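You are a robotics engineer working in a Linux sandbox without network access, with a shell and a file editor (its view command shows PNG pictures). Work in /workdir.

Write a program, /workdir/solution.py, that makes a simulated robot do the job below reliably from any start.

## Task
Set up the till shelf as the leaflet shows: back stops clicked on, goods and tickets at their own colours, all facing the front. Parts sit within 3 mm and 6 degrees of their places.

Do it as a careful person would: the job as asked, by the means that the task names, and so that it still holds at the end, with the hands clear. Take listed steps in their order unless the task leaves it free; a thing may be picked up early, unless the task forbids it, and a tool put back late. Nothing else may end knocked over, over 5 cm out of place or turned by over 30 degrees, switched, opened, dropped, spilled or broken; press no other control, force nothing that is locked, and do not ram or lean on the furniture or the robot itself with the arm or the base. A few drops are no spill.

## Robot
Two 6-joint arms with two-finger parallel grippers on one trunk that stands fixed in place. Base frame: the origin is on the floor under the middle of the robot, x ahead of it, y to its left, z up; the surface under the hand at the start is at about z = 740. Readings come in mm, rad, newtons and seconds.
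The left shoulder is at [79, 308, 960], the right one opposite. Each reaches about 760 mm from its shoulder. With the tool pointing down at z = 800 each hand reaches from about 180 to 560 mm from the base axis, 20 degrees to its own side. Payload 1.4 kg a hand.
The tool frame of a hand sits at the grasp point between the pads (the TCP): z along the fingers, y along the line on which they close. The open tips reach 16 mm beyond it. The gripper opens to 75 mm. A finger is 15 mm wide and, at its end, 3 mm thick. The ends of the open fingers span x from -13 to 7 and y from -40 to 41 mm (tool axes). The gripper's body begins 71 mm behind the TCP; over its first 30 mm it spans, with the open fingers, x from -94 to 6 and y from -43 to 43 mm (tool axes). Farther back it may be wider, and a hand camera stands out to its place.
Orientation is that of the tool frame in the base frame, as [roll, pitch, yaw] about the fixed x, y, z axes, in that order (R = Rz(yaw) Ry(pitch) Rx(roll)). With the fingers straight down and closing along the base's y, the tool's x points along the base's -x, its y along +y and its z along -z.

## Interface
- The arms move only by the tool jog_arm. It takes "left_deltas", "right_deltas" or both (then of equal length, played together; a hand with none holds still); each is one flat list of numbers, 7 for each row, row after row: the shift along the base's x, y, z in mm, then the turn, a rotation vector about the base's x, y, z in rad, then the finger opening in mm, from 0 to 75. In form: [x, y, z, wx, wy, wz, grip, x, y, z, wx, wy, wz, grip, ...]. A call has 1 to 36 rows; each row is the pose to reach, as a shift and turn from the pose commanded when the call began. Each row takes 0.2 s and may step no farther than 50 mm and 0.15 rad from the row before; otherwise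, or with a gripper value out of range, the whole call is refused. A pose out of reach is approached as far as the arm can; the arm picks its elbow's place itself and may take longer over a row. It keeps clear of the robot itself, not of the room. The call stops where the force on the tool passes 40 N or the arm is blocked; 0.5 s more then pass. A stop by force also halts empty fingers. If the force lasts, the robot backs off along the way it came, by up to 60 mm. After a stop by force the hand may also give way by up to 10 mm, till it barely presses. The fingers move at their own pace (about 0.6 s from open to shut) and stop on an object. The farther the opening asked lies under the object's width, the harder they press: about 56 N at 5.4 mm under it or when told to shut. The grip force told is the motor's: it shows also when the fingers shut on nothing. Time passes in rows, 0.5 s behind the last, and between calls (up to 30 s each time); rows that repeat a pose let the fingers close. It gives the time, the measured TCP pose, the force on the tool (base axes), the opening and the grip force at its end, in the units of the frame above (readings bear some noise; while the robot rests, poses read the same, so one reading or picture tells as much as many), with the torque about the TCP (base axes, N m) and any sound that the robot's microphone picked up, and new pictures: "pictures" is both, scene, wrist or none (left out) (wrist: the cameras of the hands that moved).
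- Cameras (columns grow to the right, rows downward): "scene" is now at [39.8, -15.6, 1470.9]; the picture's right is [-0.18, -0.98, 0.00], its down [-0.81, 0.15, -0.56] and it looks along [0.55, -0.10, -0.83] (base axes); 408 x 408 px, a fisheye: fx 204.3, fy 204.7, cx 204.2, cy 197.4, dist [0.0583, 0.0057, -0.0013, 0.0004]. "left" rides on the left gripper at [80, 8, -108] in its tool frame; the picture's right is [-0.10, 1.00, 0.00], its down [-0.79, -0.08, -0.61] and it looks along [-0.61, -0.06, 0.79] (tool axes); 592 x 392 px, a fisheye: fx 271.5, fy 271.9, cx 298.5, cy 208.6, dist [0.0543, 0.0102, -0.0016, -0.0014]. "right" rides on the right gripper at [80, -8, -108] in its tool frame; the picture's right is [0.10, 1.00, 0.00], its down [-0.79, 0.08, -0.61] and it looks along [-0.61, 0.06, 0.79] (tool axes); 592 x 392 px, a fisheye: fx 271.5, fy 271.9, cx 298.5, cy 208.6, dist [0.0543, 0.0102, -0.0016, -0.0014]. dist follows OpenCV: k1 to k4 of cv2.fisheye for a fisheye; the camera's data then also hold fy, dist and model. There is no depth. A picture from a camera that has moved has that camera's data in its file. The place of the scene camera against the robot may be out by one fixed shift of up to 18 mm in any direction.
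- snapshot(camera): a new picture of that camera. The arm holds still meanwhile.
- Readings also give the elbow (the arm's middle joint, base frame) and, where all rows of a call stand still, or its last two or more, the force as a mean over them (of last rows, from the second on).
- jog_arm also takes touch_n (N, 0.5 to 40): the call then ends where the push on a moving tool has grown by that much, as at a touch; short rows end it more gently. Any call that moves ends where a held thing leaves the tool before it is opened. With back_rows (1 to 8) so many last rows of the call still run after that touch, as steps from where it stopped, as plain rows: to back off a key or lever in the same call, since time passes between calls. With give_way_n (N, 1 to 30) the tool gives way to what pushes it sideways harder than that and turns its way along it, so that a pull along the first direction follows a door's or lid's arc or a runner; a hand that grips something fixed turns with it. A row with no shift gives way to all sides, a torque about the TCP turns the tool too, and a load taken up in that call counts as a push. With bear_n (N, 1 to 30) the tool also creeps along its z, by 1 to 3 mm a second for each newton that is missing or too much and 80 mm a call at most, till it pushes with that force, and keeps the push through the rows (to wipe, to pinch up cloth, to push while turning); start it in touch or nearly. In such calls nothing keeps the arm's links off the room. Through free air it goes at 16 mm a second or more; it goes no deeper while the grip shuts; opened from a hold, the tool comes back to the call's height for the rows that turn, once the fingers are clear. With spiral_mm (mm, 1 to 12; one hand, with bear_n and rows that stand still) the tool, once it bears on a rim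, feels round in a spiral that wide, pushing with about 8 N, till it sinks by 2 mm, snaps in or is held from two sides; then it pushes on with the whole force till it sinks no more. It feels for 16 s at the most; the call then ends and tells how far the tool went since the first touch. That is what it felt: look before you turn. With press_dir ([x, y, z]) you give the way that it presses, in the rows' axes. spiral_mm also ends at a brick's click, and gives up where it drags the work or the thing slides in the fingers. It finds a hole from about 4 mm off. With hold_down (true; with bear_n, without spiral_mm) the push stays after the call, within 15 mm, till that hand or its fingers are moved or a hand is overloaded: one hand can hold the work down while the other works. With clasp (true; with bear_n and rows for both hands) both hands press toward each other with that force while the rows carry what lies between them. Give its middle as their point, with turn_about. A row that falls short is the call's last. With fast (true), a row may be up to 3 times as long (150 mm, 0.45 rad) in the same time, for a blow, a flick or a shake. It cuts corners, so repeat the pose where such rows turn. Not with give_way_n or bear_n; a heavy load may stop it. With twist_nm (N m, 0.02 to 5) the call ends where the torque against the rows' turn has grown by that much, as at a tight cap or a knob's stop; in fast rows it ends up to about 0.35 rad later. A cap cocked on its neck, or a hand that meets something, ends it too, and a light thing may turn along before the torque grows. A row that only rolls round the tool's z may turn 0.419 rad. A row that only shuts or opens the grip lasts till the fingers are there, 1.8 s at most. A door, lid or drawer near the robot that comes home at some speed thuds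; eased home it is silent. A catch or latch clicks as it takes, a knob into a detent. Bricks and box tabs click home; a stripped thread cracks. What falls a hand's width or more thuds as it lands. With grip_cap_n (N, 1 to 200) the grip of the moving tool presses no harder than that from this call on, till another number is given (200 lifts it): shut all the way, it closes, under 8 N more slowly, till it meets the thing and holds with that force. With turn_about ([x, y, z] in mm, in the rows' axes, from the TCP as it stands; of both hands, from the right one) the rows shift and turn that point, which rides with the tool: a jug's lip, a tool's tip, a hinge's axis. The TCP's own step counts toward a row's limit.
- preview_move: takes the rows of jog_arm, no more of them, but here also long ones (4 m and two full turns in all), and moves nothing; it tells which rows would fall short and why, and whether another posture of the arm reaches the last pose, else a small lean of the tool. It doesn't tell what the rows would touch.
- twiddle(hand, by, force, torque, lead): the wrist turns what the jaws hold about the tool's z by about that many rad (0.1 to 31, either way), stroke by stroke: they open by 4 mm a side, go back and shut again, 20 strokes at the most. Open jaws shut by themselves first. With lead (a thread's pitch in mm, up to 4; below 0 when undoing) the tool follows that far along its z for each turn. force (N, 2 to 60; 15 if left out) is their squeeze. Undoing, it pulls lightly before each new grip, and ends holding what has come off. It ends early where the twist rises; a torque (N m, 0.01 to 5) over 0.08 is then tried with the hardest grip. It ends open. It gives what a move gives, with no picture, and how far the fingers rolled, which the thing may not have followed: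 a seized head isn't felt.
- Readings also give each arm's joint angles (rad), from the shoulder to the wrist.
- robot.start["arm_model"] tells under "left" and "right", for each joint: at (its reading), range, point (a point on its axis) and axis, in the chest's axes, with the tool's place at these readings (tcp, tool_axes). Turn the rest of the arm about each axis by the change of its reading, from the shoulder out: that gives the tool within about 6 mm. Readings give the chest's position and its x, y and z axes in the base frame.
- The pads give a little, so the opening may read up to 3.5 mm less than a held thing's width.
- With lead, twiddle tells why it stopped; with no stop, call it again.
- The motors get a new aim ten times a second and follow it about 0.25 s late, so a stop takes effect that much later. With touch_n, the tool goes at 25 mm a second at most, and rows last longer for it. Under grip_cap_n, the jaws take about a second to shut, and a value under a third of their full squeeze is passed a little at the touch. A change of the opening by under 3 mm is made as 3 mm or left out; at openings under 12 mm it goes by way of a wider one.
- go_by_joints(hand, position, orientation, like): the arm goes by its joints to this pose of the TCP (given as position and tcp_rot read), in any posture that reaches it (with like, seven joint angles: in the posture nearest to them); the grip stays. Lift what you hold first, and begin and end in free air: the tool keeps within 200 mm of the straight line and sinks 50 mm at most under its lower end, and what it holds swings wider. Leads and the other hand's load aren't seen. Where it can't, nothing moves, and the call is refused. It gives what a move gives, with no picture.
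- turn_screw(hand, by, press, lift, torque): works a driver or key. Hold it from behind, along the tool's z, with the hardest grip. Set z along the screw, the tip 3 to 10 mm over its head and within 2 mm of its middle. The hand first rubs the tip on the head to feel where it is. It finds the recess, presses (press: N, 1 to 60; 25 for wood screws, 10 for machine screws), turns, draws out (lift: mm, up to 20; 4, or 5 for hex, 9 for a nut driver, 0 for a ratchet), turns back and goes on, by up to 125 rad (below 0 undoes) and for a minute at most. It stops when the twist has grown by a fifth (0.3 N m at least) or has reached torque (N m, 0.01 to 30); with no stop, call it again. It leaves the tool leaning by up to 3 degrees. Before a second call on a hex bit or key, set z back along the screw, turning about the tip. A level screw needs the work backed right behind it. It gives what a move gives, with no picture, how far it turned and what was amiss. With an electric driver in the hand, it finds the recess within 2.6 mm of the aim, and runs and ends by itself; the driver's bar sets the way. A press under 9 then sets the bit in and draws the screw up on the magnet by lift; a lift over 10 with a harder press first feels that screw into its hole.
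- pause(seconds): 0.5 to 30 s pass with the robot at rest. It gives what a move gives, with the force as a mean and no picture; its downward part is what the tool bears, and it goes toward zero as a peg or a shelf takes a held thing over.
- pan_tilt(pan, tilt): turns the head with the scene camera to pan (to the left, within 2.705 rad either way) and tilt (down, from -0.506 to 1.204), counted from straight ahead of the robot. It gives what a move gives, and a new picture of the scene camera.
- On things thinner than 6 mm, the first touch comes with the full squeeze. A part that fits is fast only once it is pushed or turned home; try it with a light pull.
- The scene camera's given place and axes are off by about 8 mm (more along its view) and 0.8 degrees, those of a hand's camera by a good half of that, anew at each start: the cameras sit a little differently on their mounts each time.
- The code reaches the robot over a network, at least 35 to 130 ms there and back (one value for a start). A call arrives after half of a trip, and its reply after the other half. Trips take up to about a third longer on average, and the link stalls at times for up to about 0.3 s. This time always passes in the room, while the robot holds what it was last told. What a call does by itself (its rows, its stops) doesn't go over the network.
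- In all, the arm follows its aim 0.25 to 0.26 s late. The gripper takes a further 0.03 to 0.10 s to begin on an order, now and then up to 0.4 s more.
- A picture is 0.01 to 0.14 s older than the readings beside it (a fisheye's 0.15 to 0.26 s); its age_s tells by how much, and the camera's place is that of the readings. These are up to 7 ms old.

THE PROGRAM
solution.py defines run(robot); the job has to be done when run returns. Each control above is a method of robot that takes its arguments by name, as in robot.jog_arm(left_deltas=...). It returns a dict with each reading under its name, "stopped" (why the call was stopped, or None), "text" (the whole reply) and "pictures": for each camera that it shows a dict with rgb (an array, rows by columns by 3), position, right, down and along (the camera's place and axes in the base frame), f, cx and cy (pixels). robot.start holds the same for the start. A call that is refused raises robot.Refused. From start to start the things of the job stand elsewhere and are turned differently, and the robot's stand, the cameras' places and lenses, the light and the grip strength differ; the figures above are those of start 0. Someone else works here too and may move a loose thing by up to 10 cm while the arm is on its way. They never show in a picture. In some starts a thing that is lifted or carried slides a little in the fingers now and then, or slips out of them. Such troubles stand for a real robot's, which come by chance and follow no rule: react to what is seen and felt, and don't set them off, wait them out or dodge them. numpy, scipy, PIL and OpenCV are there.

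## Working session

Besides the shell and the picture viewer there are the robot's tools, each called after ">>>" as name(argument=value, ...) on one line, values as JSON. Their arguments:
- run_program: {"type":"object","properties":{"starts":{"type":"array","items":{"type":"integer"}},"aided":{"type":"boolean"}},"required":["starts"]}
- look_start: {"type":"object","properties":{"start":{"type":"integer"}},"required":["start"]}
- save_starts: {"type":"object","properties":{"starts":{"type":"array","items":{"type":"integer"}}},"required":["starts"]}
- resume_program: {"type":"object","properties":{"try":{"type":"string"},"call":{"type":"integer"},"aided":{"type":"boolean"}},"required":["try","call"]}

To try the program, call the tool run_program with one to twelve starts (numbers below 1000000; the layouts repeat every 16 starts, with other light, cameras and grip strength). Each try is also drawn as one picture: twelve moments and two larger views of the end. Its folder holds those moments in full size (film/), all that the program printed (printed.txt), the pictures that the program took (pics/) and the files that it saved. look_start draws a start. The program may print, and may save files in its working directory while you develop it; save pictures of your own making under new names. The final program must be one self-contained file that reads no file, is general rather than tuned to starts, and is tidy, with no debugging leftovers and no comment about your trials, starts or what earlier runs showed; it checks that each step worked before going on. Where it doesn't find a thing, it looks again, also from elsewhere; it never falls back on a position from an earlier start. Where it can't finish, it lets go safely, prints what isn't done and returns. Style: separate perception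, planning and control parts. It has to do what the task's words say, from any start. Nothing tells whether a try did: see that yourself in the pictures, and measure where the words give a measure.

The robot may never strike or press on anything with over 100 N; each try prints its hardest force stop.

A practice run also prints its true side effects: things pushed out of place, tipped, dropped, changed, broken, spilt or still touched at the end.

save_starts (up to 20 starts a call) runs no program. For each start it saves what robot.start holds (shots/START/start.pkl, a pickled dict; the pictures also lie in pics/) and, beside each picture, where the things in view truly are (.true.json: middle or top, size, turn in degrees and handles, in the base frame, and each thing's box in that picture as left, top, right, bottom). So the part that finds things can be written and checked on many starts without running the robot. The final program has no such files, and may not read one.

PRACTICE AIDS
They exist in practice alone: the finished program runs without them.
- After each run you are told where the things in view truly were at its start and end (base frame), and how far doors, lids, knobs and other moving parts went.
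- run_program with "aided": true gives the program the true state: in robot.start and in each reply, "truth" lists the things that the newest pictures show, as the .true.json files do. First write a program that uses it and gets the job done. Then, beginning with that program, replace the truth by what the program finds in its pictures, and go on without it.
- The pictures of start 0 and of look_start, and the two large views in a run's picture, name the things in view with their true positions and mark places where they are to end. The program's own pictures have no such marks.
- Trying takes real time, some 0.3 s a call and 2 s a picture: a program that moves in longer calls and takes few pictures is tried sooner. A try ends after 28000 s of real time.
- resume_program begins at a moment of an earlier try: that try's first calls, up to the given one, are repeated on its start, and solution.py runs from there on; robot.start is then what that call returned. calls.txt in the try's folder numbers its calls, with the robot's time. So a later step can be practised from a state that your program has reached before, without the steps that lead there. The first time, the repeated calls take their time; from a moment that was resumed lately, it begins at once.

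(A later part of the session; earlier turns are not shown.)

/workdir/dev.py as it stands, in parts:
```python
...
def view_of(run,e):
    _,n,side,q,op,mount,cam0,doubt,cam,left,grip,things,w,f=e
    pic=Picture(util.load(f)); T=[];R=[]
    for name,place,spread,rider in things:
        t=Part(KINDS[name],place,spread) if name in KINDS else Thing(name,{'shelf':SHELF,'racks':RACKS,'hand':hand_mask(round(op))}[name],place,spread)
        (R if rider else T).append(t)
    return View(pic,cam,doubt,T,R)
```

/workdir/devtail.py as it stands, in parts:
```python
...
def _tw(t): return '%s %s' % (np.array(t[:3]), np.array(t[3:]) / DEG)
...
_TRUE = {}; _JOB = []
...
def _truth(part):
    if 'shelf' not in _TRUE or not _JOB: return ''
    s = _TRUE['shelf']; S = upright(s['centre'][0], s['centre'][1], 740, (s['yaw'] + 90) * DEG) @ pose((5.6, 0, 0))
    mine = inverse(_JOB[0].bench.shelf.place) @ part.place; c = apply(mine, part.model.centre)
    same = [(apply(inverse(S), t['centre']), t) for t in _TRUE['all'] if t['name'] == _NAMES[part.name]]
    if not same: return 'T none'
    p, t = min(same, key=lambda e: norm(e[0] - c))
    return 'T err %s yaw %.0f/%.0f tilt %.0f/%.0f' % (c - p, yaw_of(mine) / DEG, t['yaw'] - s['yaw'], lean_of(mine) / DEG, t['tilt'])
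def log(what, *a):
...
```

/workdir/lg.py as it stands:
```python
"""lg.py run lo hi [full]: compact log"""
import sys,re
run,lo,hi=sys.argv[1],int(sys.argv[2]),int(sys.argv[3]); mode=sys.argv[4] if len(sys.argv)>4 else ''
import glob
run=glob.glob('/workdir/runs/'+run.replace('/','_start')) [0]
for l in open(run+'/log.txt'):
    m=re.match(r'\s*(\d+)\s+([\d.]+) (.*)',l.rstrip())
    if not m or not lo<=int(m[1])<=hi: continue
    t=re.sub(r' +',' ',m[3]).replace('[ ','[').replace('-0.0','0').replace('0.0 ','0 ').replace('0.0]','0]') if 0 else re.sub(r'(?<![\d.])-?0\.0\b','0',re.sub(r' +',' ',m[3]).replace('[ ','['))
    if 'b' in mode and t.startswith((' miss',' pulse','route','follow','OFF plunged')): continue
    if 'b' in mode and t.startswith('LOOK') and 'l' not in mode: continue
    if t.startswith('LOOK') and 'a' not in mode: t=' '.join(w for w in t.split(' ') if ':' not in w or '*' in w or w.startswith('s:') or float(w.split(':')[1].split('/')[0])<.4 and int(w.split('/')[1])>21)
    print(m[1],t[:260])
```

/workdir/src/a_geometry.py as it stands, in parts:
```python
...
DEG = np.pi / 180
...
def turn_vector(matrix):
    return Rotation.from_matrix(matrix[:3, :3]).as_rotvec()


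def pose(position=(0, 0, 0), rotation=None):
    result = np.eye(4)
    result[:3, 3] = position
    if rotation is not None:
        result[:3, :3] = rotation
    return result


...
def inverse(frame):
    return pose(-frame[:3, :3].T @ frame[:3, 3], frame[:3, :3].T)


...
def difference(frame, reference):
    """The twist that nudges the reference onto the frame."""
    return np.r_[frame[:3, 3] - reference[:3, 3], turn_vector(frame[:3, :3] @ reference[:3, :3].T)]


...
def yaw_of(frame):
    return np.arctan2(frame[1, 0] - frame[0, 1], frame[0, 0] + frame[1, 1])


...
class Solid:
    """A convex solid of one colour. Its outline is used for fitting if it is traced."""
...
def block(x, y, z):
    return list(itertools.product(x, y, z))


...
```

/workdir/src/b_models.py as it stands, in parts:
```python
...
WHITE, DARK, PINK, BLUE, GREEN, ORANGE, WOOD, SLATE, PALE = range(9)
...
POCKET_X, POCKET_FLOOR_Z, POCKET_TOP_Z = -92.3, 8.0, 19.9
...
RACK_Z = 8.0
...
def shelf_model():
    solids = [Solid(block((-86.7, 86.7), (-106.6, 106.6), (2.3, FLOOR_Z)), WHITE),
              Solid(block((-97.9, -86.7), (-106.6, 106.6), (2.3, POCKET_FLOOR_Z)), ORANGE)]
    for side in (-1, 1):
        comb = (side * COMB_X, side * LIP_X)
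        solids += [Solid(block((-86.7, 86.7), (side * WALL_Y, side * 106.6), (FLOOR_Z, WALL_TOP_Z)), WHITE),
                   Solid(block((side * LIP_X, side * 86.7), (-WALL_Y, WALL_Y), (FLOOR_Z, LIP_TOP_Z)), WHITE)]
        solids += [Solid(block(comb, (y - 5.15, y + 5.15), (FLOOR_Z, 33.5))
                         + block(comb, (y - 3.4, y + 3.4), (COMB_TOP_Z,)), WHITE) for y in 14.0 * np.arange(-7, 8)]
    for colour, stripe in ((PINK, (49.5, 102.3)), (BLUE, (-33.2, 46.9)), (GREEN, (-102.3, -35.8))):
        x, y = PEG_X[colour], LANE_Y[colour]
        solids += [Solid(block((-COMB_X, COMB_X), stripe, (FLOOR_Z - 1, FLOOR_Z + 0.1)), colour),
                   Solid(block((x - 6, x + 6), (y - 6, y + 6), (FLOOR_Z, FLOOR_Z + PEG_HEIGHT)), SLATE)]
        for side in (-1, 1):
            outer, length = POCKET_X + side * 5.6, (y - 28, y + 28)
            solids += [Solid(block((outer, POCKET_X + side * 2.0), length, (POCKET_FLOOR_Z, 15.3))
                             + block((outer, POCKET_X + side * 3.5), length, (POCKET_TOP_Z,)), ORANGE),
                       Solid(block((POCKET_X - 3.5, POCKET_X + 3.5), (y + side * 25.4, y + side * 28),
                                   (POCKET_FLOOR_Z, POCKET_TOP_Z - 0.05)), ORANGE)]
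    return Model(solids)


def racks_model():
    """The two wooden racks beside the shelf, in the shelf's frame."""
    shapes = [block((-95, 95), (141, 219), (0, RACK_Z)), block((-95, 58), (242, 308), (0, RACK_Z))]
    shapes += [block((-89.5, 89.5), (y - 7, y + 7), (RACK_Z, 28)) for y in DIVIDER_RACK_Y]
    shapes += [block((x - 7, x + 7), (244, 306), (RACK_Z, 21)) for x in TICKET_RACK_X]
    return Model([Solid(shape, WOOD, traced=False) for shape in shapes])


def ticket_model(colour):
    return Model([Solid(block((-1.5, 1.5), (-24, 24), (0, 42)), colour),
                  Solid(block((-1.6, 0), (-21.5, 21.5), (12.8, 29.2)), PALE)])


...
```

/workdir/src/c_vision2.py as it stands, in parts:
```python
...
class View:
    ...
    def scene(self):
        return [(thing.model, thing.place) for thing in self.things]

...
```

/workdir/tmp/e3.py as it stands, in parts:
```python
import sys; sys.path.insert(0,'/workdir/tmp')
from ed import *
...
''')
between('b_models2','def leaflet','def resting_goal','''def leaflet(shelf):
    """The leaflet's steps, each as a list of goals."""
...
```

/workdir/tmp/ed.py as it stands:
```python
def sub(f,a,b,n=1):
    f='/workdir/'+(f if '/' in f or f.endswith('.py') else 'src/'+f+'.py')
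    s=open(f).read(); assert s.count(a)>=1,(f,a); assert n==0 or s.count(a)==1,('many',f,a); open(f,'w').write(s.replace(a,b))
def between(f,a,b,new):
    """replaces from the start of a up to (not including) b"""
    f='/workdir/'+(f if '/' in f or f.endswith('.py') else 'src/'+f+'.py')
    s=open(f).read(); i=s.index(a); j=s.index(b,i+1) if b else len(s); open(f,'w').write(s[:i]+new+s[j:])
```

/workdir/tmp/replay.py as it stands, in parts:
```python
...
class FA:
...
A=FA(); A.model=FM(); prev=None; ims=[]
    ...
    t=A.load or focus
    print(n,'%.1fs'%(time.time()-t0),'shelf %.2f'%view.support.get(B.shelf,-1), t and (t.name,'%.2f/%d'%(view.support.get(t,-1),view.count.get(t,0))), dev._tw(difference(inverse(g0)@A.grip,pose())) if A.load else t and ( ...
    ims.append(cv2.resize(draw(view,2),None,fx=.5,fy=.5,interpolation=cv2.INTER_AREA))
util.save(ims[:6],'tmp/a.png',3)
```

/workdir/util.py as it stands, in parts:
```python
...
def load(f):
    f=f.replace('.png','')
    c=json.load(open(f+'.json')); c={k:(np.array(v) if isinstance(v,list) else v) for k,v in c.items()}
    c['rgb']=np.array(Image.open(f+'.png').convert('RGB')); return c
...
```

```bash
cd /workdir && cat > tmp/e4.py <<'E'
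import sys; sys.path.insert(0,'/workdir/tmp')
from ed import *
sub('b_models',"""Solid(block((-1.5, 1.5), (-24, 24), (0, 42)), colour),
                  Solid(block((-1.6, 0), (-21.5, 21.5), (12.8, 29.2)), PALE)])""","""Solid(block((-1.5, 1.5), (-24.1, 24.1), (0.35, 42)), colour),
                  Solid(block((-1.6, -1.4), (-21.35, 21.35), (14.3, 28.75)), PALE)])""")
sub('b_models',"""Solid(block((outer, POCKET_X + side * 2.0), length, (POCKET_FLOOR_Z, 15.3))
                             + block((outer, POCKET_X + side * 3.5), length, (POCKET_TOP_Z,)), ORANGE),
                       Solid(block((POCKET_X - 3.5, POCKET_X + 3.5), (y + side * 25.4, y + side * 28),
                                   (POCKET_FLOOR_Z, POCKET_TOP_Z - 0.05)), ORANGE)]""","""Solid(block((outer, POCKET_X + side * 2.0), length, (POCKET_FLOOR_Z, 17.5))
                             + block((outer, POCKET_X + side * 4.4), length, (POCKET_TOP_Z,)), ORANGE),
                       Solid(block((POCKET_X - 4.4, POCKET_X + 4.4), (y + side * 24.5, y + side * 28),
                                   (POCKET_FLOOR_Z, 17.5))
                             + block((POCKET_X - 4.4, POCKET_X + 4.4), (y + side * 26.9, y + side * 28),
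                                     (POCKET_TOP_Z - 0.05,)), ORANGE)]""")
sub('b_models',"(244, 306), (RACK_Z, 21))","(244, 306), (RACK_Z, 19))")
sub('tmp/replay.py',"    ims.append(","""    if n in TR and TR[n] and t:
        dev._TRUE['all']=TR[n]; dev._JOB[:]=[type('J',(),{'bench':type('B',(),{'shelf':SHF})})]
        for x in TR[n]:
            if x['name']=='till shelf': dev._TRUE['shelf']=x
        print('      ',dev._truth(t),'pitch %.1f'%(turn_vector(inverse(SHF.place)@t.place)[1]/DEG))
    ims.append(""")
sub('tmp/replay.py',"A=FA();","TR={e[1]:e[2] for e in pickle.load(open(run+'/log.pkl','rb')) if e[0]=='truth'}; SHF=[t for t in view_of(run,list(L.values())[0]).things if t.name=='shelf'][0]\nA=FA();")
sub('tmp/replay.py',"dev._tw(difference(inverse(g0)@A.grip,pose())) if A.load else t and (t.place[:3,3],'%.1f'%(yaw_of(t.place)/DEG)))","dev._tw(difference(inverse(g0)@A.grip,pose())) if A.load else t and (t.place[:3,3],'%.1f'%(yaw_of(t.place)/DEG)),end='' if TR.get(n) and t else '\\n')")
E
python tmp/e4.py; python tmp/t33.py 14.3 28.75 21.35 42 2>&1 | tail -2; python tmp/replay.py 020/16 15 140 | cut -c1-170;  python tmp/replay.py 020/21 19 142 | grep -v None | cut -c1-170
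```

```text
held [-0.00  0.59 -0.06  0.02 -0.02  0.07  0.25 -0.18  1.00]
rack [-0.03   nan -0.05 -0.00 -0.03  0.05  0.02 -0.05  0.00]
15 0.8s shelf 0.78 ('blue ticket', '1.00/153') [ 0.1 -0.4  0.7] [-0.6 -0.0  0.3]       T err [-0.4 -0.4 -0.8] yaw -1/0 tilt 0/0 pitch 0.1
18 0.6s shelf 0.69 ('blue ticket', '0.98/135') [ 0.2 -0.4  0.7] [-0.5 -0.3  0.3]       T err [ 0.6 -0.0 -0.2] yaw 0/0 tilt 1/1 pitch 0.5
24 0.6s shelf 0.73 ('blue ticket', '1.00/138') [ 0.2 -0.4  0.7] [-0.5 -0.2  0.3]       T err [ 0.6 -0.2 -0.3] yaw -1/0 tilt 1/1 pitch 0.5
26 0.6s shelf 0.75 ('blue ticket', '0.96/153') [ 0.4 -0.4  0.7] [-0.5 -0.5  0.1]       T err [ 0.5 -0.1 -0.7] yaw -1/0 tilt 1/1 pitch -0.0
29 0.6s shelf 0.75 ('blue ticket', '1.00/129') [ 0.2 -0.4  0.7] [-0.5 -0.2  0.2]       T err [ 0.3  0.1 -0.4] yaw 0/0 tilt 1/1 pitch 0.6
31 0.6s shelf 0.70 ('blue ticket', '0.99/122') [ 0.1 -0.4  0.7] [-0.5 -0.1  0.2]       T err [ 0.1  0.4 -0.6] yaw 0/0 tilt 1/1 pitch 0.8
34 0.3s shelf 0.75 None None
36 0.2s shelf 0.69 None None
38 0.2s shelf 0.27 None None
43 0.6s shelf 0.67 ('green ticket', '0.97/161') [0.7 0.1 0.6] [ 0.2 -0.4 -0.0]       T err [ 0.5  0.9 -0.9] yaw -1/0 tilt 1/1 pitch 0.2
50 0.6s shelf 0.64 ('green ticket', '0.98/161') [0.9 0.1 0.6] [ 0.2 -0.8 -0.1]       T err [ 0.4  0.7 -0.4] yaw -0/0 tilt 1/1 pitch -0.8
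53 0.6s shelf 0.68 ('green ticket', '0.97/147') [0.6 0.1 0.6] [ 0.1 -0.3 -0.0]       T err [ 1.1  0.4 -0.4] yaw -1/0 tilt 1/1 pitch -0.1
57 0.6s shelf 0.67 ('green ticket', '0.97/161') [0.7 0.1 0.6] [ 0.2 -0.5 -0.1]       T err [ 0.8  0.4 -0.9] yaw -1/0 tilt 1/1 pitch -0.6
64 0.6s shelf 0.67 ('green ticket', '0.91/161') [0.6 0.1 0.6] [ 0.2 -0.4 -0.0]       T err [ 0.2  0.4 -0.5] yaw -1/0 tilt 1/1 pitch -0.6
66 0.6s shelf 0.64 ('green ticket', '0.99/134') [0.6 0.1 0.6] [ 0.1 -0.1 -0.0]       T err [ 0.6  0.8 -0.8] yaw -1/0 tilt 1/1 pitch -0.0
73 0.6s shelf 0.64 ('green ticket', '0.99/161') [1.1 0.0 0.6] [ 0.1 -1.1 -0.0]       T err [ 0.9  0.3 -0.3] yaw -1/0 tilt 2/1 pitch -1.5
80 0.6s shelf 0.65 ('green ticket', '0.99/161') [0.9 0.0 0.6] [ 0.1 -0.8 -0.2]       T err [ 0.1  0.5 -0.0] yaw -1/0 tilt 2/2 pitch -0.9
87 0.6s shelf 0.67 ('green ticket', '1.00/161') [0.9 0.1 0.6] [ 0.2 -0.8 -0.2]       T err [ 0.2 -0.1 -1.0] yaw -0/0 tilt 3/2 pitch -0.9
94 0.6s shelf 0.66 ('green ticket', '0.96/161') [0.8 0.0 0.6] [ 0.1 -0.6 -0.1]       T err [ 0.6  0.8 -0.8] yaw -1/-1 tilt 2/2 pitch -0.7
96 0.6s shelf 0.65 ('green ticket', '0.99/160') [1.0 0.0 0.6] [ 0.1 -0.9  0.0]       T err [ 0.5  0.5 -1.0] yaw -1/0 tilt 2/1 pitch -0.9
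99 0.6s shelf 0.67 ('green ticket', '0.98/146') [0.9 0.0 0.6] [ 0.1 -0.8  0.0]       T err [ 0.4  0.6 -0.3] yaw -0/0 tilt 4/5 pitch 4.4
101 0.6s shelf 0.68 ('green ticket', '1.00/143') [0.9 0.0 0.6] [ 0.1 -0.9 -0.0]       T err [ 0.7 -0.4  0.4] yaw 0/1 tilt 4/5 pitch 3.9
103 0.6s shelf 0.68 ('green ticket', '0.97/146') [ 0.9 -0.0  0.6] [ 0.1 -0.6  0.0]       T err [ 0.7  0.2 -0.6] yaw 1/1 tilt 4/5 pitch 4.4
106 0.6s shelf 0.67 ('green ticket', '0.97/141') [0.8 0.0 0.6] [ 0.1 -0.5 -0.1]       T err [ 0.2  0.7 -0.1] yaw 0/1 tilt 4/5 pitch 4.2
108 0.6s shelf 0.67 ('green ticket', '0.97/142') [0.4 0.0 0.6] [ 0.2  0.1 -0.1]       T err [ 0.8  0.3 -0.2] yaw 0/1 tilt 5/5 pitch 4.6
110 0.5s shelf 0.66 ('green ticket', '0.93/120') [ 0.6 -0.0  0.6] [ 0.1 -0.1 -0.0]       T err [ 0.7  0.4 -0.6] yaw 0/1 tilt 4/5 pitch 4.4
118 0.6s shelf 0.76 ('green ticket', '1.00/133') [ 0.7 -0.0  0.7] [ 0.1 -0.7 -0.0]       T err [ 0.4 -0.0 -0.4] yaw 0/0 tilt 16/17 pitch 15.6
125 0.6s shelf 0.75 ('green ticket', '1.00/134') [ 0.9 -0.0  0.7] [ 0.1 -1.0  0.0]       T err [ 0.8  0.3 -0.2] yaw -1/0 tilt 14/15 pitch 13.7
132 0.6s shelf 0.80 ('green ticket', '0.99/133') [ 0.8 -0.0  0.7] [ 0.1 -0.7  0.1]       T err [ 0.1  0.4 -0.7] yaw -1/0 tilt 14/15 pitch 13.7
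139 0.6s shelf 0.75 ('green ticket', '0.99/132') [ 0.8 -0.0  0.7] [ 0.1 -0.8 -0.1]       T err [ 0.4  0.9 -0.3] yaw -0/0 tilt 14/15 pitch 13.5
SOUGHT blue ticket [ 0.6 -0.0 -0.3] [0.1 0.6 0.1] support 1.00 -> 1.00
21 0.8s shelf 0.59 ('blue ticket', '1.00/145') [ 1.0 -0.1 -3.1] [ 0.1 -0.5  0.4]       T err [ 0.2 -0.5 -0.2] yaw 0/0 tilt 1/1 pitch -0.8
26 0.6s shelf 0.62 ('blue ticket', '0.91/128') [ 1.2 -0.2 -3.1] [ 0.1 -0.9  0.3]       T err [0.0 0.4 0.2] yaw 0/0 tilt 2/3 pitch 2.0
29 0.5s shelf 0.65 ('blue ticket', '0.95/128') [ 1.0 -0.1 -3.1] [ 0.1 -0.4  0.4]       T err [-0.4 -0.3 -0.4] yaw 0/0 tilt 3/4 pitch 2.8
31 0.5s shelf 0.66 ('blue ticket', '0.99/135') [ 0.9 -0.2 -3.0] [ 0.0 -0.5  0.4]       T err [-0.4 -0.3  0.3] yaw 0/0 tilt 3/5 pitch 3.5
33 0.5s shelf 0.65 ('blue ticket', '0.99/131') [ 1.0 -0.1 -3.0] [ 0.1 -0.7  0.3]       T err [ 0.2  0.5 -0.1] yaw 0/0 tilt 2/4 pitch 2.4
35 0.6s shelf 0.69 ('blue ticket', '0.98/135') [ 1.0 -0.1 -2.9] [ 0.1 -0.8  0.3]       T err [0.2 0.5 1.9] yaw 0/0 tilt 3/6 pitch 3.0
37 0.6s shelf 0.63 ('blue ticket', '0.95/129') [ 0.5 -0.1 -2.9] [0.2 0.0 0.3]       T err [ 0.1  0.1 -0.1] yaw 0/0 tilt 4/5 pitch 3.5
39 0.5s shelf 0.66 ('blue ticket', '0.99/131') [ 0.6 -0.1 -2.9] [ 0.2 -0.2  0.3]       T err [0.3 0.2 0.0] yaw 0/0 tilt 3/5 pitch 3.0
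41 0.6s shelf 0.72 ('blue ticket', '1.00/107') [ 0.3 -0.1 -2.9] [0.2 0.4 0.3]       T err [ 0.2  0.1 -0.4] yaw 0/0 tilt 4/5 pitch 3.9
43 0.6s shelf 0.69 ('blue ticket', '0.99/133') [ 0.3 -0.1 -2.9] [0.1 0.3 0.2]       T err [ 0.1  0.1 -0.6] yaw 0/0 tilt 5/7 pitch 4.6
45 0.5s shelf 0.67 ('blue ticket', '1.00/131') [ 0.4 -0.1 -2.9] [0.2 0.1 0.3]       T err [-0.0  0.3 -0.4] yaw 0/0 tilt 3/6 pitch 3.3
47 0.6s shelf 0.69 ('blue ticket', '0.98/105') [ 0.2 -0.1 -2.9] [0.2 0.4 0.3]       T err [-0.0  0.3 -0.7] yaw 0/0 tilt 4/7 pitch 4.4
49 0.6s shelf 0.78 ('blue ticket', '0.98/133') [ 0.3 -0.1 -2.9] [0.2 0.2 0.3]       T err [ 0.3  0.4 -0.2] yaw 0/0 tilt 12/14 pitch 11.6
51 0.5s shelf 0.77 ('blue ticket', '0.99/128') [ 0.0 -0.1 -2.8] [0.2 0.6 0.3]       T err [-0.4  0.2 -0.8] yaw 0/0 tilt 15/17 pitch 15.0
117 0.5s shelf 0.69 ('green ticket', '0.99/144') [-1.1 -0.2  0.2] [-0.2  1.4  0.3]       T err [ 0.4  0.2 -0.4] yaw -0/1 tilt 1/3 pitch 1.1
120 0.6s shelf 0.71 ('green ticket', '0.98/128') [-0.8 -0.2  0.1] [-0.2  0.9  0.2]       T err [ 1.0  0.0 -0.4] yaw 0/1 tilt 1/3 pitch 1.1
122 0.6s shelf 0.67 ('green ticket', '0.96/120') [-0.6 -0.2  0.1] [-0.2  0.6  0.2]       T err [ 0.5  0.3 -0.2] yaw 0/1 tilt 1/3 pitch 1.0
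124 0.6s shelf 0.64 ('green ticket', '0.95/147') [-0.9 -0.2  0.2] [-0.2  1.0  0.2]       T err [ 0.5  0.5 -0.4] yaw -0/1 tilt 1/3 pitch 1.2
126 0.6s shelf 0.67 ('green ticket', '0.92/147') [-0.8 -0.2  0.2] [-0.2  0.7  0.2]       T err [ 0.7 -0.2 -0.5] yaw 0/1 tilt 0/2 pitch 0.4
133 0.6s shelf 0.68 ('green ticket', '0.99/148') [-1.1 -0.2  0.1] [-0.2  1.4  0.3]       T err [ 0.1  0.5 -0.5] yaw -0/1 tilt 3/5 pitch 3.5
140 0.6s shelf 0.64 ('green ticket', '0.96/131') [-0.8 -0.2  0.1] [-0.3  1.1  0.3]       T err [ 0.5 -0.1  0.0] yaw -0/0 tilt 4/6 pitch 4.2
142 0.5s shelf 0.69 ('green ticket', '0.97/124') [-0.9 -0.2  0.2] [-0.3  1.0  0.2]       T err [ 0.1 -0.0 -1.0] yaw -1/0 tilt 7/9 pitch 6.7
```

```bash
cd /workdir && sed -i 's/^SPREAD_HELD = .*/SPREAD_HELD = np.array([1.0, 0.4, 0.8, 0.6 * DEG, 3.0 * DEG, 0.8 * DEG])/' src/c_vision2.py && (python tmp/replay.py 020/16 15 140;  python tmp/replay.py 020/21 19 142) | grep -v None | sed 's/.*T err//' | awk '{printf "%s/%s ", $(NF-2), $NF}'
```

```text
0/0/0.1 1/1/0.0 1/1/0.3 1/1/-0.9 1/1/0.3 1/1/0.5 1/1/-0.1 2/1/-1.5 1/1/-0.2 2/1/-1.0 2/1/-1.1 1/1/-0.1 2/1/-2.1 3/2/-1.6 3/2/-1.6 2/2/-1.1 2/1/-1.3 4/5/4.2 3/5/3.3 4/5/3.9 4/5/4.0 5/5/4.9 4/5/4.4 15/17/15.2 13/15/13.4 14/15/13.4 13/15/13.1 1.00/1.00 1/1/-0.8 1/3/1.4 3/4/2.9 3/5/3.4 2/4/2.1 3/6/2.9 4/5/4.3 3/5/3.1 5/5/4.6 5/7/4.9 4/6/3.9 6/7/5.8 12/14/12.1 15/17/15.3 2/3/2.1 2/3/2.0 2/3/2.0 2/3/2.0 1/2/1.0 4/5/4.4 5/6/5.2 7/9/7.2 
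```

```bash
cd /workdir && sed -i 's/^SPREAD_HELD = .*/SPREAD_HELD = np.array([0.9, 0.4, 0.8, 0.6 * DEG, 2.0 * DEG, 0.8 * DEG])/' src/c_vision2.py && sed -i 's/(-24.1, 24.1), (0.35, 42))/(-24.1, 24.1), (0.7, 42))/' src/b_models.py && (python tmp/replay.py 020/16 15 140;  python tmp/replay.py 020/21 19 142) | grep -v None | grep 'T err' | sed 's/.*T err//' | tr -d '[]' | awk '{split($(NF-2),a,"/"); printf "%s/%s ", a[2], $NF; x+=$1; z+=$3; n++} END {print "\n", x/n, z/n}'
```

```text
0/1.3 1/0.6 1/0.9 1/-0.0 1/0.9 1/0.6 1/0.5 1/-0.7 1/0.3 1/-0.6 1/-0.8 1/-0.1 1/-1.0 2/-0.6 2/-0.6 2/-0.4 1/-0.3 5/5.4 5/4.4 5/5.0 5/5.0 5/3.9 5/4.4 17/16.3 15/14.6 15/14.6 15/14.4 1/0.7 3/2.7 4/4.0 5/5.0 4/3.5 6/4.5 5/4.8 5/4.3 5/5.6 7/6.4 6/5.0 7/6.1 14/13.3 17/16.9 3/2.4 3/2.2 3/1.6 3/2.1 2/1.1 5/5.0 6/5.7 9/8.0 
 0.363265 -0.240816
```

```bash
cd /workdir && grep -m1 survey runs/020_start21/log.txt; n=$(grep -n 'PLAN pink' runs/020_start16/log.txt | head -1 | cut -d: -f1); grep -n 'PLAN pink' runs/020_start16/log.txt | head -1 | cut -c1-30;  grep 'SETBACK the left\|RETRY the left' runs/020_start*/log.txt | cut -c1-100; python lg.py 020/16 330 400 b | cut -c1-180 | head -24; python lg.py 020/21 148 200 b | cut -c1-180 | grep -v survey | head -24
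```

```text
  11   12.1 survey [506.1 325.2] 0.0 [('divider', 506, 482), ('divider', 506, 528), ('blue ticket', 431, 600), ('green ticket', 491, 600), ('pink ticket', 551, 600), ('green bottle', 320, 218), ('green bottle', 414, 142), ('pink bottle', 682, 22), ('pink bottle', 502, 168), ('blue box', 672, 254), ('blue box', 496, 44), ('back stop', 668, 671), ('back stop', 626, 585)]
443: 235  291.6 PLAN pink tick
runs/020_start16/log.txt: 544  637.5 RETRY the left arm was stopped: stopped in row 3 (left hand): t
runs/020_start16/log.txt: 544  637.5 SETBACK the left arm was stopped: stopped in row 3 (left hand):
runs/020_start21/log.txt: 189  238.9 RETRY the left arm was stopped: stopped in row 3 (left hand): t
runs/020_start21/log.txt: 193  245.0 RETRY the left arm was stopped: stopped in row 3 (left hand): t
runs/020_start21/log.txt: 197  250.4 RETRY the left arm was stopped: stopped in row 3 (left hand): t
runs/020_start21/log.txt: 197  250.4 SETBACK the left arm was stopped: stopped in row 3 (left hand):
334 OFF lined pink ticket [1.5 -0.9 16.6] [-0.4 -4.5 -0.3] T err [0.1 0.2 -0.4] yaw -0/-1 tilt 5/1
336 OFF seen pink ticket [2.3 0.6 9.2] [0.1 -5.2 -0.1] T err [0.6 -0.5 -0.9] yaw -0/0 tilt 5/1
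344 SOUGHT pink ticket [1.3 0 -0.6] [0 -1.6 0] support 0.58 -> 0.76
365 OFF lined pink ticket [0.8 -1.6 16.9] [-1.1 -2.9 -0.3] T err [1.0 -0.3 -1.2] yaw -0/-1 tilt 3/1
367 OFF seen pink ticket [-0.3 -0.1 10.9] [-0.4 -2.5 -0.5] T err [1.0 -0.1 -1.1] yaw -0/-1 tilt 3/2
395 OFF lined pink ticket [0.1 -1.0 15.6] [-1.4 -2.2 -0.5] T err [0.6 -0.5 -1.5] yaw -1/-1 tilt 3/2
397 OFF seen pink ticket [-0.9 0.1 11.1] [-1.0 -1.6 -0.6] T err [0.8 -0.6 -1.0] yaw -1/-1 tilt 2/3
151 SETBACK the green ticket cannot be brought there
151 SETBACK the green ticket cannot be brought there
151 SETBACK the green ticket cannot be brought there
151 PLAN pink ticket [552.0 600.0 748.0] yaw -0 -> pink ticket [414.0 402.0] left tilt 38 yaw 0 cost 27.8
153 PLAN pink ticket [551.0 601.0 748.0] yaw 0 -> pink ticket [414.0 402.0] left tilt 38 yaw 0 cost 28.0
156 grip 0 -> 47.2 N 32.9 None
188 OFF lined pink ticket [15.7 40.0 49.3] [15.9 -7.2 11.5] T err [-9.3 -17.8 -1.7] yaw 12/6 tilt 17/16
189 !! ['stopped in row 3 (left hand): the force on the tool passed its limit at 40 N (the readings are from after the stop); the commanded pose is now the measured one']
189 RETRY the left arm was stopped: stopped in row 3 (left hand): the force on the tool passed its limit at 40 N (the readings are from after the stop); the commanded pose is now t
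193 !! ['stopped in row 3 (left hand): the force on the tool passed its limit at 45 N (the readings are from after the stop); the commanded pose is now the measured one']
193 RETRY the left arm was stopped: stopped in row 3 (left hand): the force on the tool passed its limit at 45 N (the readings are from after the stop); the commanded pose is now t
197 !! ['stopped in row 3 (left hand): the force on the tool passed its limit at 42 N (the readings are from after the stop); the commanded pose is now the measured one']
197 RETRY the left arm was stopped: stopped in row 3 (left hand): the force on the tool passed its limit at 42 N (the readings are from after the stop); the commanded pose is now t
197 SETBACK the left arm was stopped: stopped in row 3 (left hand): the force on the tool passed its limit at 42 N (the readings are from after the stop); the commanded pose is now
199 SOUGHT pink ticket [0.7 0 -0.2] [0.1 -2.4 0] support 0.50 -> 0.67
```

```bash
cd /workdir && python lg.py 020/21 156 189 | cut -c1-190 | head -34; python lg.py 020/16 306 334 | cut -c1-150 | grep -v LOOK | head -44
```

```text
156 grip 0 -> 47.2 N 32.9 None
157 follow l 3 rows, short [-2 -12 9 2 1 -1] [0 -1 -1 1 0 0] mm [-1.0 -1.7 2.9] open 47.2
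157 route left [[521, 548, 819], [489, 494, 822], [446, 445, 820], [394, 402, 812]]
158 follow l 10 rows, short [-36 4 26 116 -118 -38] [-1 -1 1 -1 1 -1] mm [-24.8 -42.9 -22.6] open 47.2
159 LOOK l tool [1.2 5.1 2.8] [1.0 -0.7 0.3] grip [0.6 0.1 -0.4] [0.1 -0.9 -0.2] s:0.70/526 bt:0.00/56 gt:0.03/28 pb:0.39/55 pt*:0.63/119 T err [1.0 -0.5 -0.2] yaw 5/6 tilt 13/12
160 follow l 6 rows, short [-46 30 32 79 -126 -45] [-1 1 -1 1 -1 -1] mm [-22.1 -47.8 -27.8] open 47.2
160  miss [-8.4 -60.9 -9.9 -6.7 2.9 -3.8]
161  pulse [-50 0 49 84 -96 -81] -> [-18 -11 14 -4 39 -55]
161  miss [-5.2 -57.3 -10.0 -6.4 2.9 -5.8]
162  pulse [-50 8 43 76 -103 -43] -> [-18 -3 8 -14 39 -6]
162  miss [-4.5 -57.9 -10.4 -7.5 3.0 -6.3]
163  pulse [-49 8 43 80 -111 -50] -> [-17 -3 11 -16 36 -14]
163  miss [-3.4 -57.4 -10.5 -8.2 3.1 -7.0]
164  pulse [-47 8 41 83 -117 -48] -> [-17 -6 21 -29 34 -17]
164  miss [-1.7 -56.0 -10.6 -8.9 3.4 -7.7]
165  pulse [-46 11 36 85 -122 -44] -> [-14 -1 17 -32 29 -10]
165  miss [-1.2 -56.1 -10.8 -9.6 3.8 -8.3]
166  pulse [-45 9 35 92 -128 -44] -> [-5 -2 19 -35 14 -7]
167 LOOK l tool [2.7 3.9 0.4] [0.3 0 -0.7] grip [0 0 0] [-0.1 0 0.1] s:0.70/525 bt:0.03/54 pt*:0.56/117 T err [2.0 -0.6 -0.6] yaw 12/13 tilt 16/16
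167  miss [-3.3 -61.4 -11.1 -10.0 4.3 -8.3]
168  pulse [-50 0 41 112 -131 -57] -> [-16 -24 26 6 5 -29]
168  miss [2.9 -50.9 -10.8 -9.3 4.2 -8.6]
169  pulse [-43 26 0 123 -129 0] -> [-14 1 -25 45 7 51]
169  miss [2.9 -49.4 -11.1 -10.7 3.4 -6.6]
170  pulse [-37 28 25 74 -119 -78] -> [-7 -1 6 -7 32 -62]
170  miss [4.3 -49.5 -11.0 -10.0 3.6 -9.1]
171  pulse [-40 30 24 72 -136 0] -> [-12 1 6 -14 6 51]
171  miss [4.0 -48.9 -11.2 -11.5 3.6 -7.2]
172  pulse [-35 28 23 77 -125 -79] -> [-14 5 6 -11 46 -64]
172  miss [4.9 -49.2 -10.9 -11.2 3.7 -9.8]
173  pulse [-38 25 24 76 -145 0] -> [-10 2 8 -26 3 55]
174 LOOK l tool [2.1 2.0 0.4] [0.3 -0.1 0.1] grip [-0.2 0 0] [0 0.1 0.1] s:0.26/540 bt:0.01/53 pb:0.26/35 pt*:0.55/109 T err [-4.9 -7.8 -0.3] yaw 11/9 tilt 20/19
174  miss [1.9 -51.7 -11.7 -12.9 3.9 -8.0]
175  pulse [-35 12 29 98 -136 -91] -> [-16 -2 16 -20 47 -84]
306 follow l 3 rows, short [-1 -3 4 3 0 -1] [0 -1 -1 1 0 0] mm [-1.5 0.7 -0.1] open 47.3
306 route left [[407, 21, 813]]
307 follow l 2 rows, short [-4 1 -8 -6 8 -3] [-1 -1 1 0 1 -1] mm [2.7 -3.2 2.7] open 47.3
309 follow l 2 rows, short [-2 3 -7 -1 1 -1] [1 1 -1 -1 1 1] mm [1.4 -2.1 0.7] open 47.3
309  miss [1.5 -2.4 0.2 -0.1 -0.1 0]
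310  pulse [0 0 0 -9 -3 0] -> [0 0 2 -8 0 0]
310  miss [0.4 -1.4 0.2 0.1 0 0]
311  pulse [0 0 0 -4 -3 0] -> [0 0 0 -1 0 0]
311  miss [0.2 -1.1 0.2 0.1 0 0]
312  pulse [0 0 0 0 0 -11] -> [0 0 1 -1 0 -12]
312  miss [0.3 -0.1 0.2 0.4 0 -0.4]
313 SOUGHT pink ticket [2.5 0 -1.5] [0.1 -5.8 0] support 0.56 -> 0.73
313  miss [-2.9 2.0 1.5 0.5 2.6 -0.6]
314  pulse [0 -10 0 12 -6 16] -> [0 -23 -1 14 -10 22]
314  miss [0.9 0 -1.3 0.5 2.6 0.3]
315  pulse [0 12 0 0 3 -7] -> [-1 18 -1 1 11 -5]
315  miss [-0.2 -1.5 1.1 -0.2 2.4 0]
316  pulse [0 -5 0 0 -5 -4] -> [1 -16 1 -1 -3 -2]
316  miss [-0.2 -1.4 -1.1 0.3 2.7 0]
317  pulse [0 9 0 0 -5 0] -> [0 7 0 0 -3 0]
317  miss [0.4 -0.8 0 0.2 2.5 0]
318  pulse [0 0 0 0 0 -7] -> [-1 0 -1 0 1 -9]
318  miss [0.5 0.2 0 0.4 2.5 -0.2]
319  pulse [0 0 0 0 0 4] -> [1 0 0 0 0 5]
320  miss [0.5 -0.7 0.2 0.2 2.2 -0.2]
321  pulse [0 0 0 0 0 -5] -> [0 0 0 0 1 -4]
321  miss [0.4 -0.5 0.2 0.3 2.2 -0.3]
322  pulse [0 0 0 0 -2 0] -> [2 0 0 -1 -4 2]
322  miss [0.3 -0.6 0.2 0.4 2.1 -0.3]
323  pulse [0 0 0 0 -2 0] -> [0 0 1 0 0 0]
323  miss [0.5 -0.9 0.3 0.3 2.1 -0.3]
324  pulse [0 0 0 -3 -3 7] -> [0 0 0 -32 -5 12]
324  miss [-4.6 5.3 -0.6 1.0 2.7 0.2]
325  pulse [0 0 0 26 0 6] -> [0 0 -1 29 0 10]
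325  miss [0.4 -0.8 0.3 0 2.1 0.6]
326  pulse [0 0 0 0 0 -10] -> [1 0 0 -1 0 -9]
327  miss [0.6 0.3 0.2 0.3 2.1 0.3]
328  pulse [0 0 0 0 2 -3] -> [0 0 0 0 8 0]
328  miss [-0.3 -1.6 0.1 0.1 2.2 0.2]
329  pulse [0 0 0 0 -5 -5] -> [0 0 -1 0 -1 -6]
329  miss [-0.4 -0.8 0 0.3 2.2 0]
330  pulse [0 0 0 0 -5 3] -> [0 0 0 -1 -5 2]
330  miss [0.1 0.2 0 0.4 2.2 0.1]
331  pulse [0 0 0 0 0 2] -> [0 0 1 0 0 0]
```

```bash
cd /workdir && python lg.py 020/16 528 548 | cut -c1-190 | tail -24; ls runs/020_start21/pics | grep scene | head -5; python - <<'E'
import cv2,numpy as np,glob
F=sorted(glob.glob('/workdir/runs/020_start21/pics/*scene.png'))
F=[f for f in F if int(f.split('/')[-1].split('_')[0]) in (5,8)]
cv2.imwrite('/workdir/tmp/a.png',np.hstack([cv2.resize(cv2.imread(f)[60:330,0:330],None,fx=2.5,fy=2.5,interpolation=cv2.INTER_CUBIC) for f in F]))
E
```

```text
537  miss [0.9 0.5 0.6 1.0 0.2 -0.1]
538 LOOK l tool [0.1 -0.1 0.3] [0 0 0] grip [0.4 -0.1 0] [-0.1 -0.6 0.2] s:0.74/445 gt:0.00/30 pt*:0.72/118 T err [0 -0.1 -1.5] yaw 0/0 tilt 2/3
538  miss [0.5 0.6 0.5 1.1 0.6 -0.2]
539  pulse [0 0 0 0 2 6] -> [1 -1 1 0 0 5]
539  miss [0.5 -0.3 0.5 1.0 0.6 -0.1]
540 LOOK l tool [0 -0.4 0.1] [0 0 0] grip [0.1 0 0] [-0.1 -0.1 0.1] s:0.71/443 gt:0.00/30 pt*:0.71/118 T err [0 -0.8 -1.5] yaw 0/0 tilt 2/3
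540 OFF lined pink ticket [1.2 -1.2 15.5] [-1.4 -1.2 0.2] T err [0 -0.8 -1.5] yaw 0/0 tilt 2/3
541  pulse [0 29 0 0 0 0] -> [0 14 0 -1 0 0]
541 OFF plunged pink ticket [-0.8 0.3 9.2] [-1.0 -0.6 0.2]
542 LOOK l tool [0.6 -0.3 1.6] [-0.1 -0.2 0] grip [-0.2 0.1 0.1] [0.2 0.3 -0.3] s:0.71/433 gt:0.00/31 pt*:0.71/116 T err [0.9 -0.8 -1.1] yaw -0/0 tilt 1/4
542 OFF seen pink ticket [-0.2 0 10.9] [-0.9 -0.5 -0.1] T err [0.9 -0.8 -1.1] yaw -0/0 tilt 1/4
542  miss [-0.7 1.4 2.0 0.7 0.3 0.1]
543  pulse [0 -12 0 4 0 8] -> [0 -26 -2 6 0 13]
543  miss [0.1 -0.7 -1.9 1.0 0.8 0.6]
544 !! ['stopped in row 3 (left hand): the held thing left the tool; the commanded pose is now the measured one']
544 RETRY the left arm was stopped: stopped in row 3 (left hand): the held thing left the tool; the commanded pose is now the measured one
544 SETBACK the left arm was stopped: stopped in row 3 (left hand): the held thing left the tool; the commanded pose is now the measured one
545 grip 64.0 -> 63.6 N 0.1 None
545 PLAN pink ticket [563.0 218.0 748.0] yaw -0 -> pink ticket [425.0 21.0] left tilt 38 yaw 0 cost 20.3
545 route left [[414, 23, 868], [527, 219, 842]]
546 follow l 12 rows, short [-3 5 -5 3 -2 0] [1 1 1 -1 -1 1] mm [0 -1.9 -1.4] open 63.6
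547 LOOK l tool [-1.5 -1.6 0.2] [-0.4 0.3 0.1] s:0.62/83 gt:0.03/120 pt*:0.00/91 T err [160.6 199.0 18.0] yaw 0/0 tilt 0/60
547 route left [[445, 238, 965]]
548 follow l 8 rows, short [-3 5 -11 12 -2 -4] [1 -1 -1 1 -1 1] mm [-0.4 -1.6 1.1] open 63.6
000_scene.json
000_scene.png
003_scene.json
003_scene.png
005_scene.json
```

View /workdir/tmp/a.png

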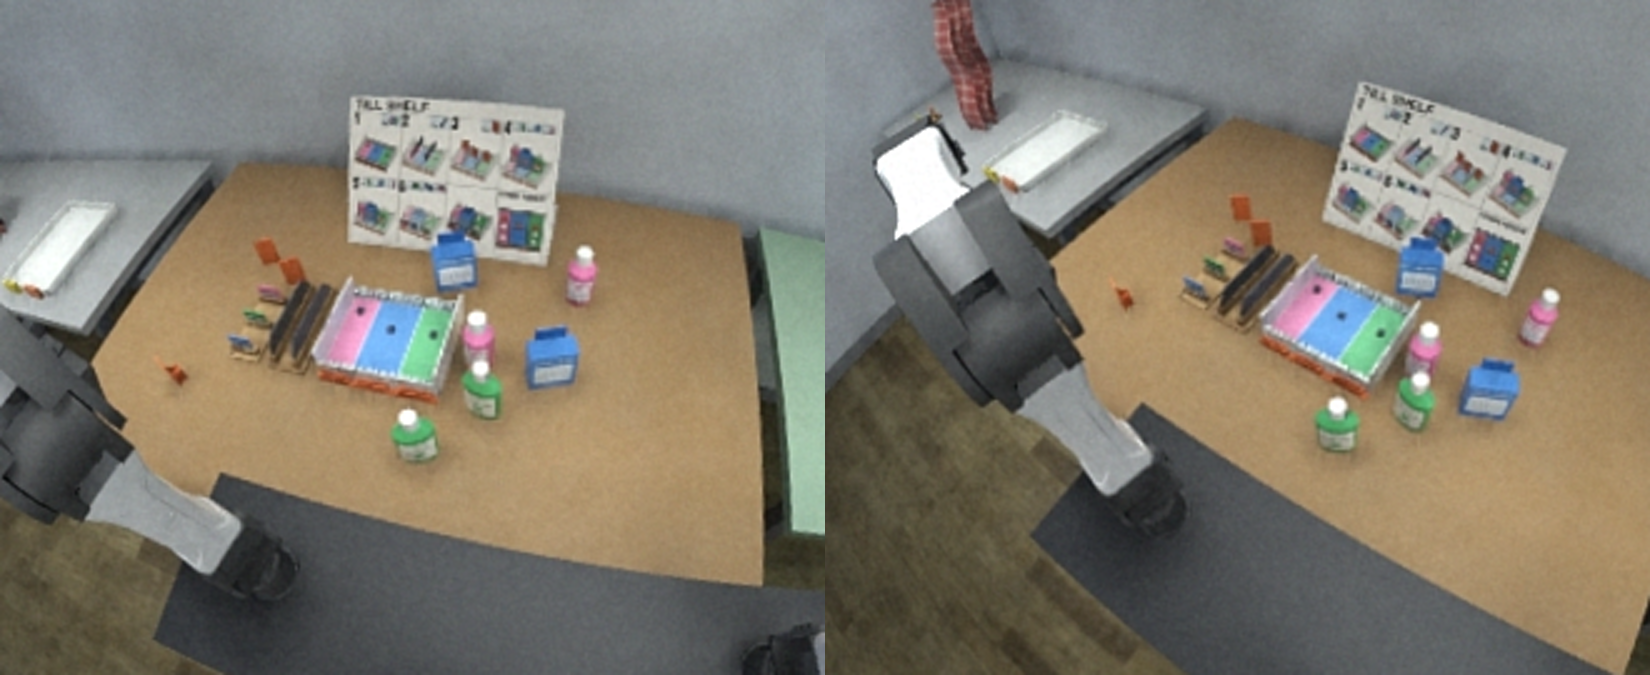

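```bash
cd /workdir && wc -l src/*.py
```

```text
  174 src/a_geometry.py
   94 src/b_models.py
  107 src/b_models2.py
  173 src/c_vision.py
  229 src/c_vision2.py
  161 src/c_vision3.py
  103 src/d_kinematics.py
  235 src/e_planning.py
  238 src/f_control.py
  318 src/g_job.py
 1832 total
```

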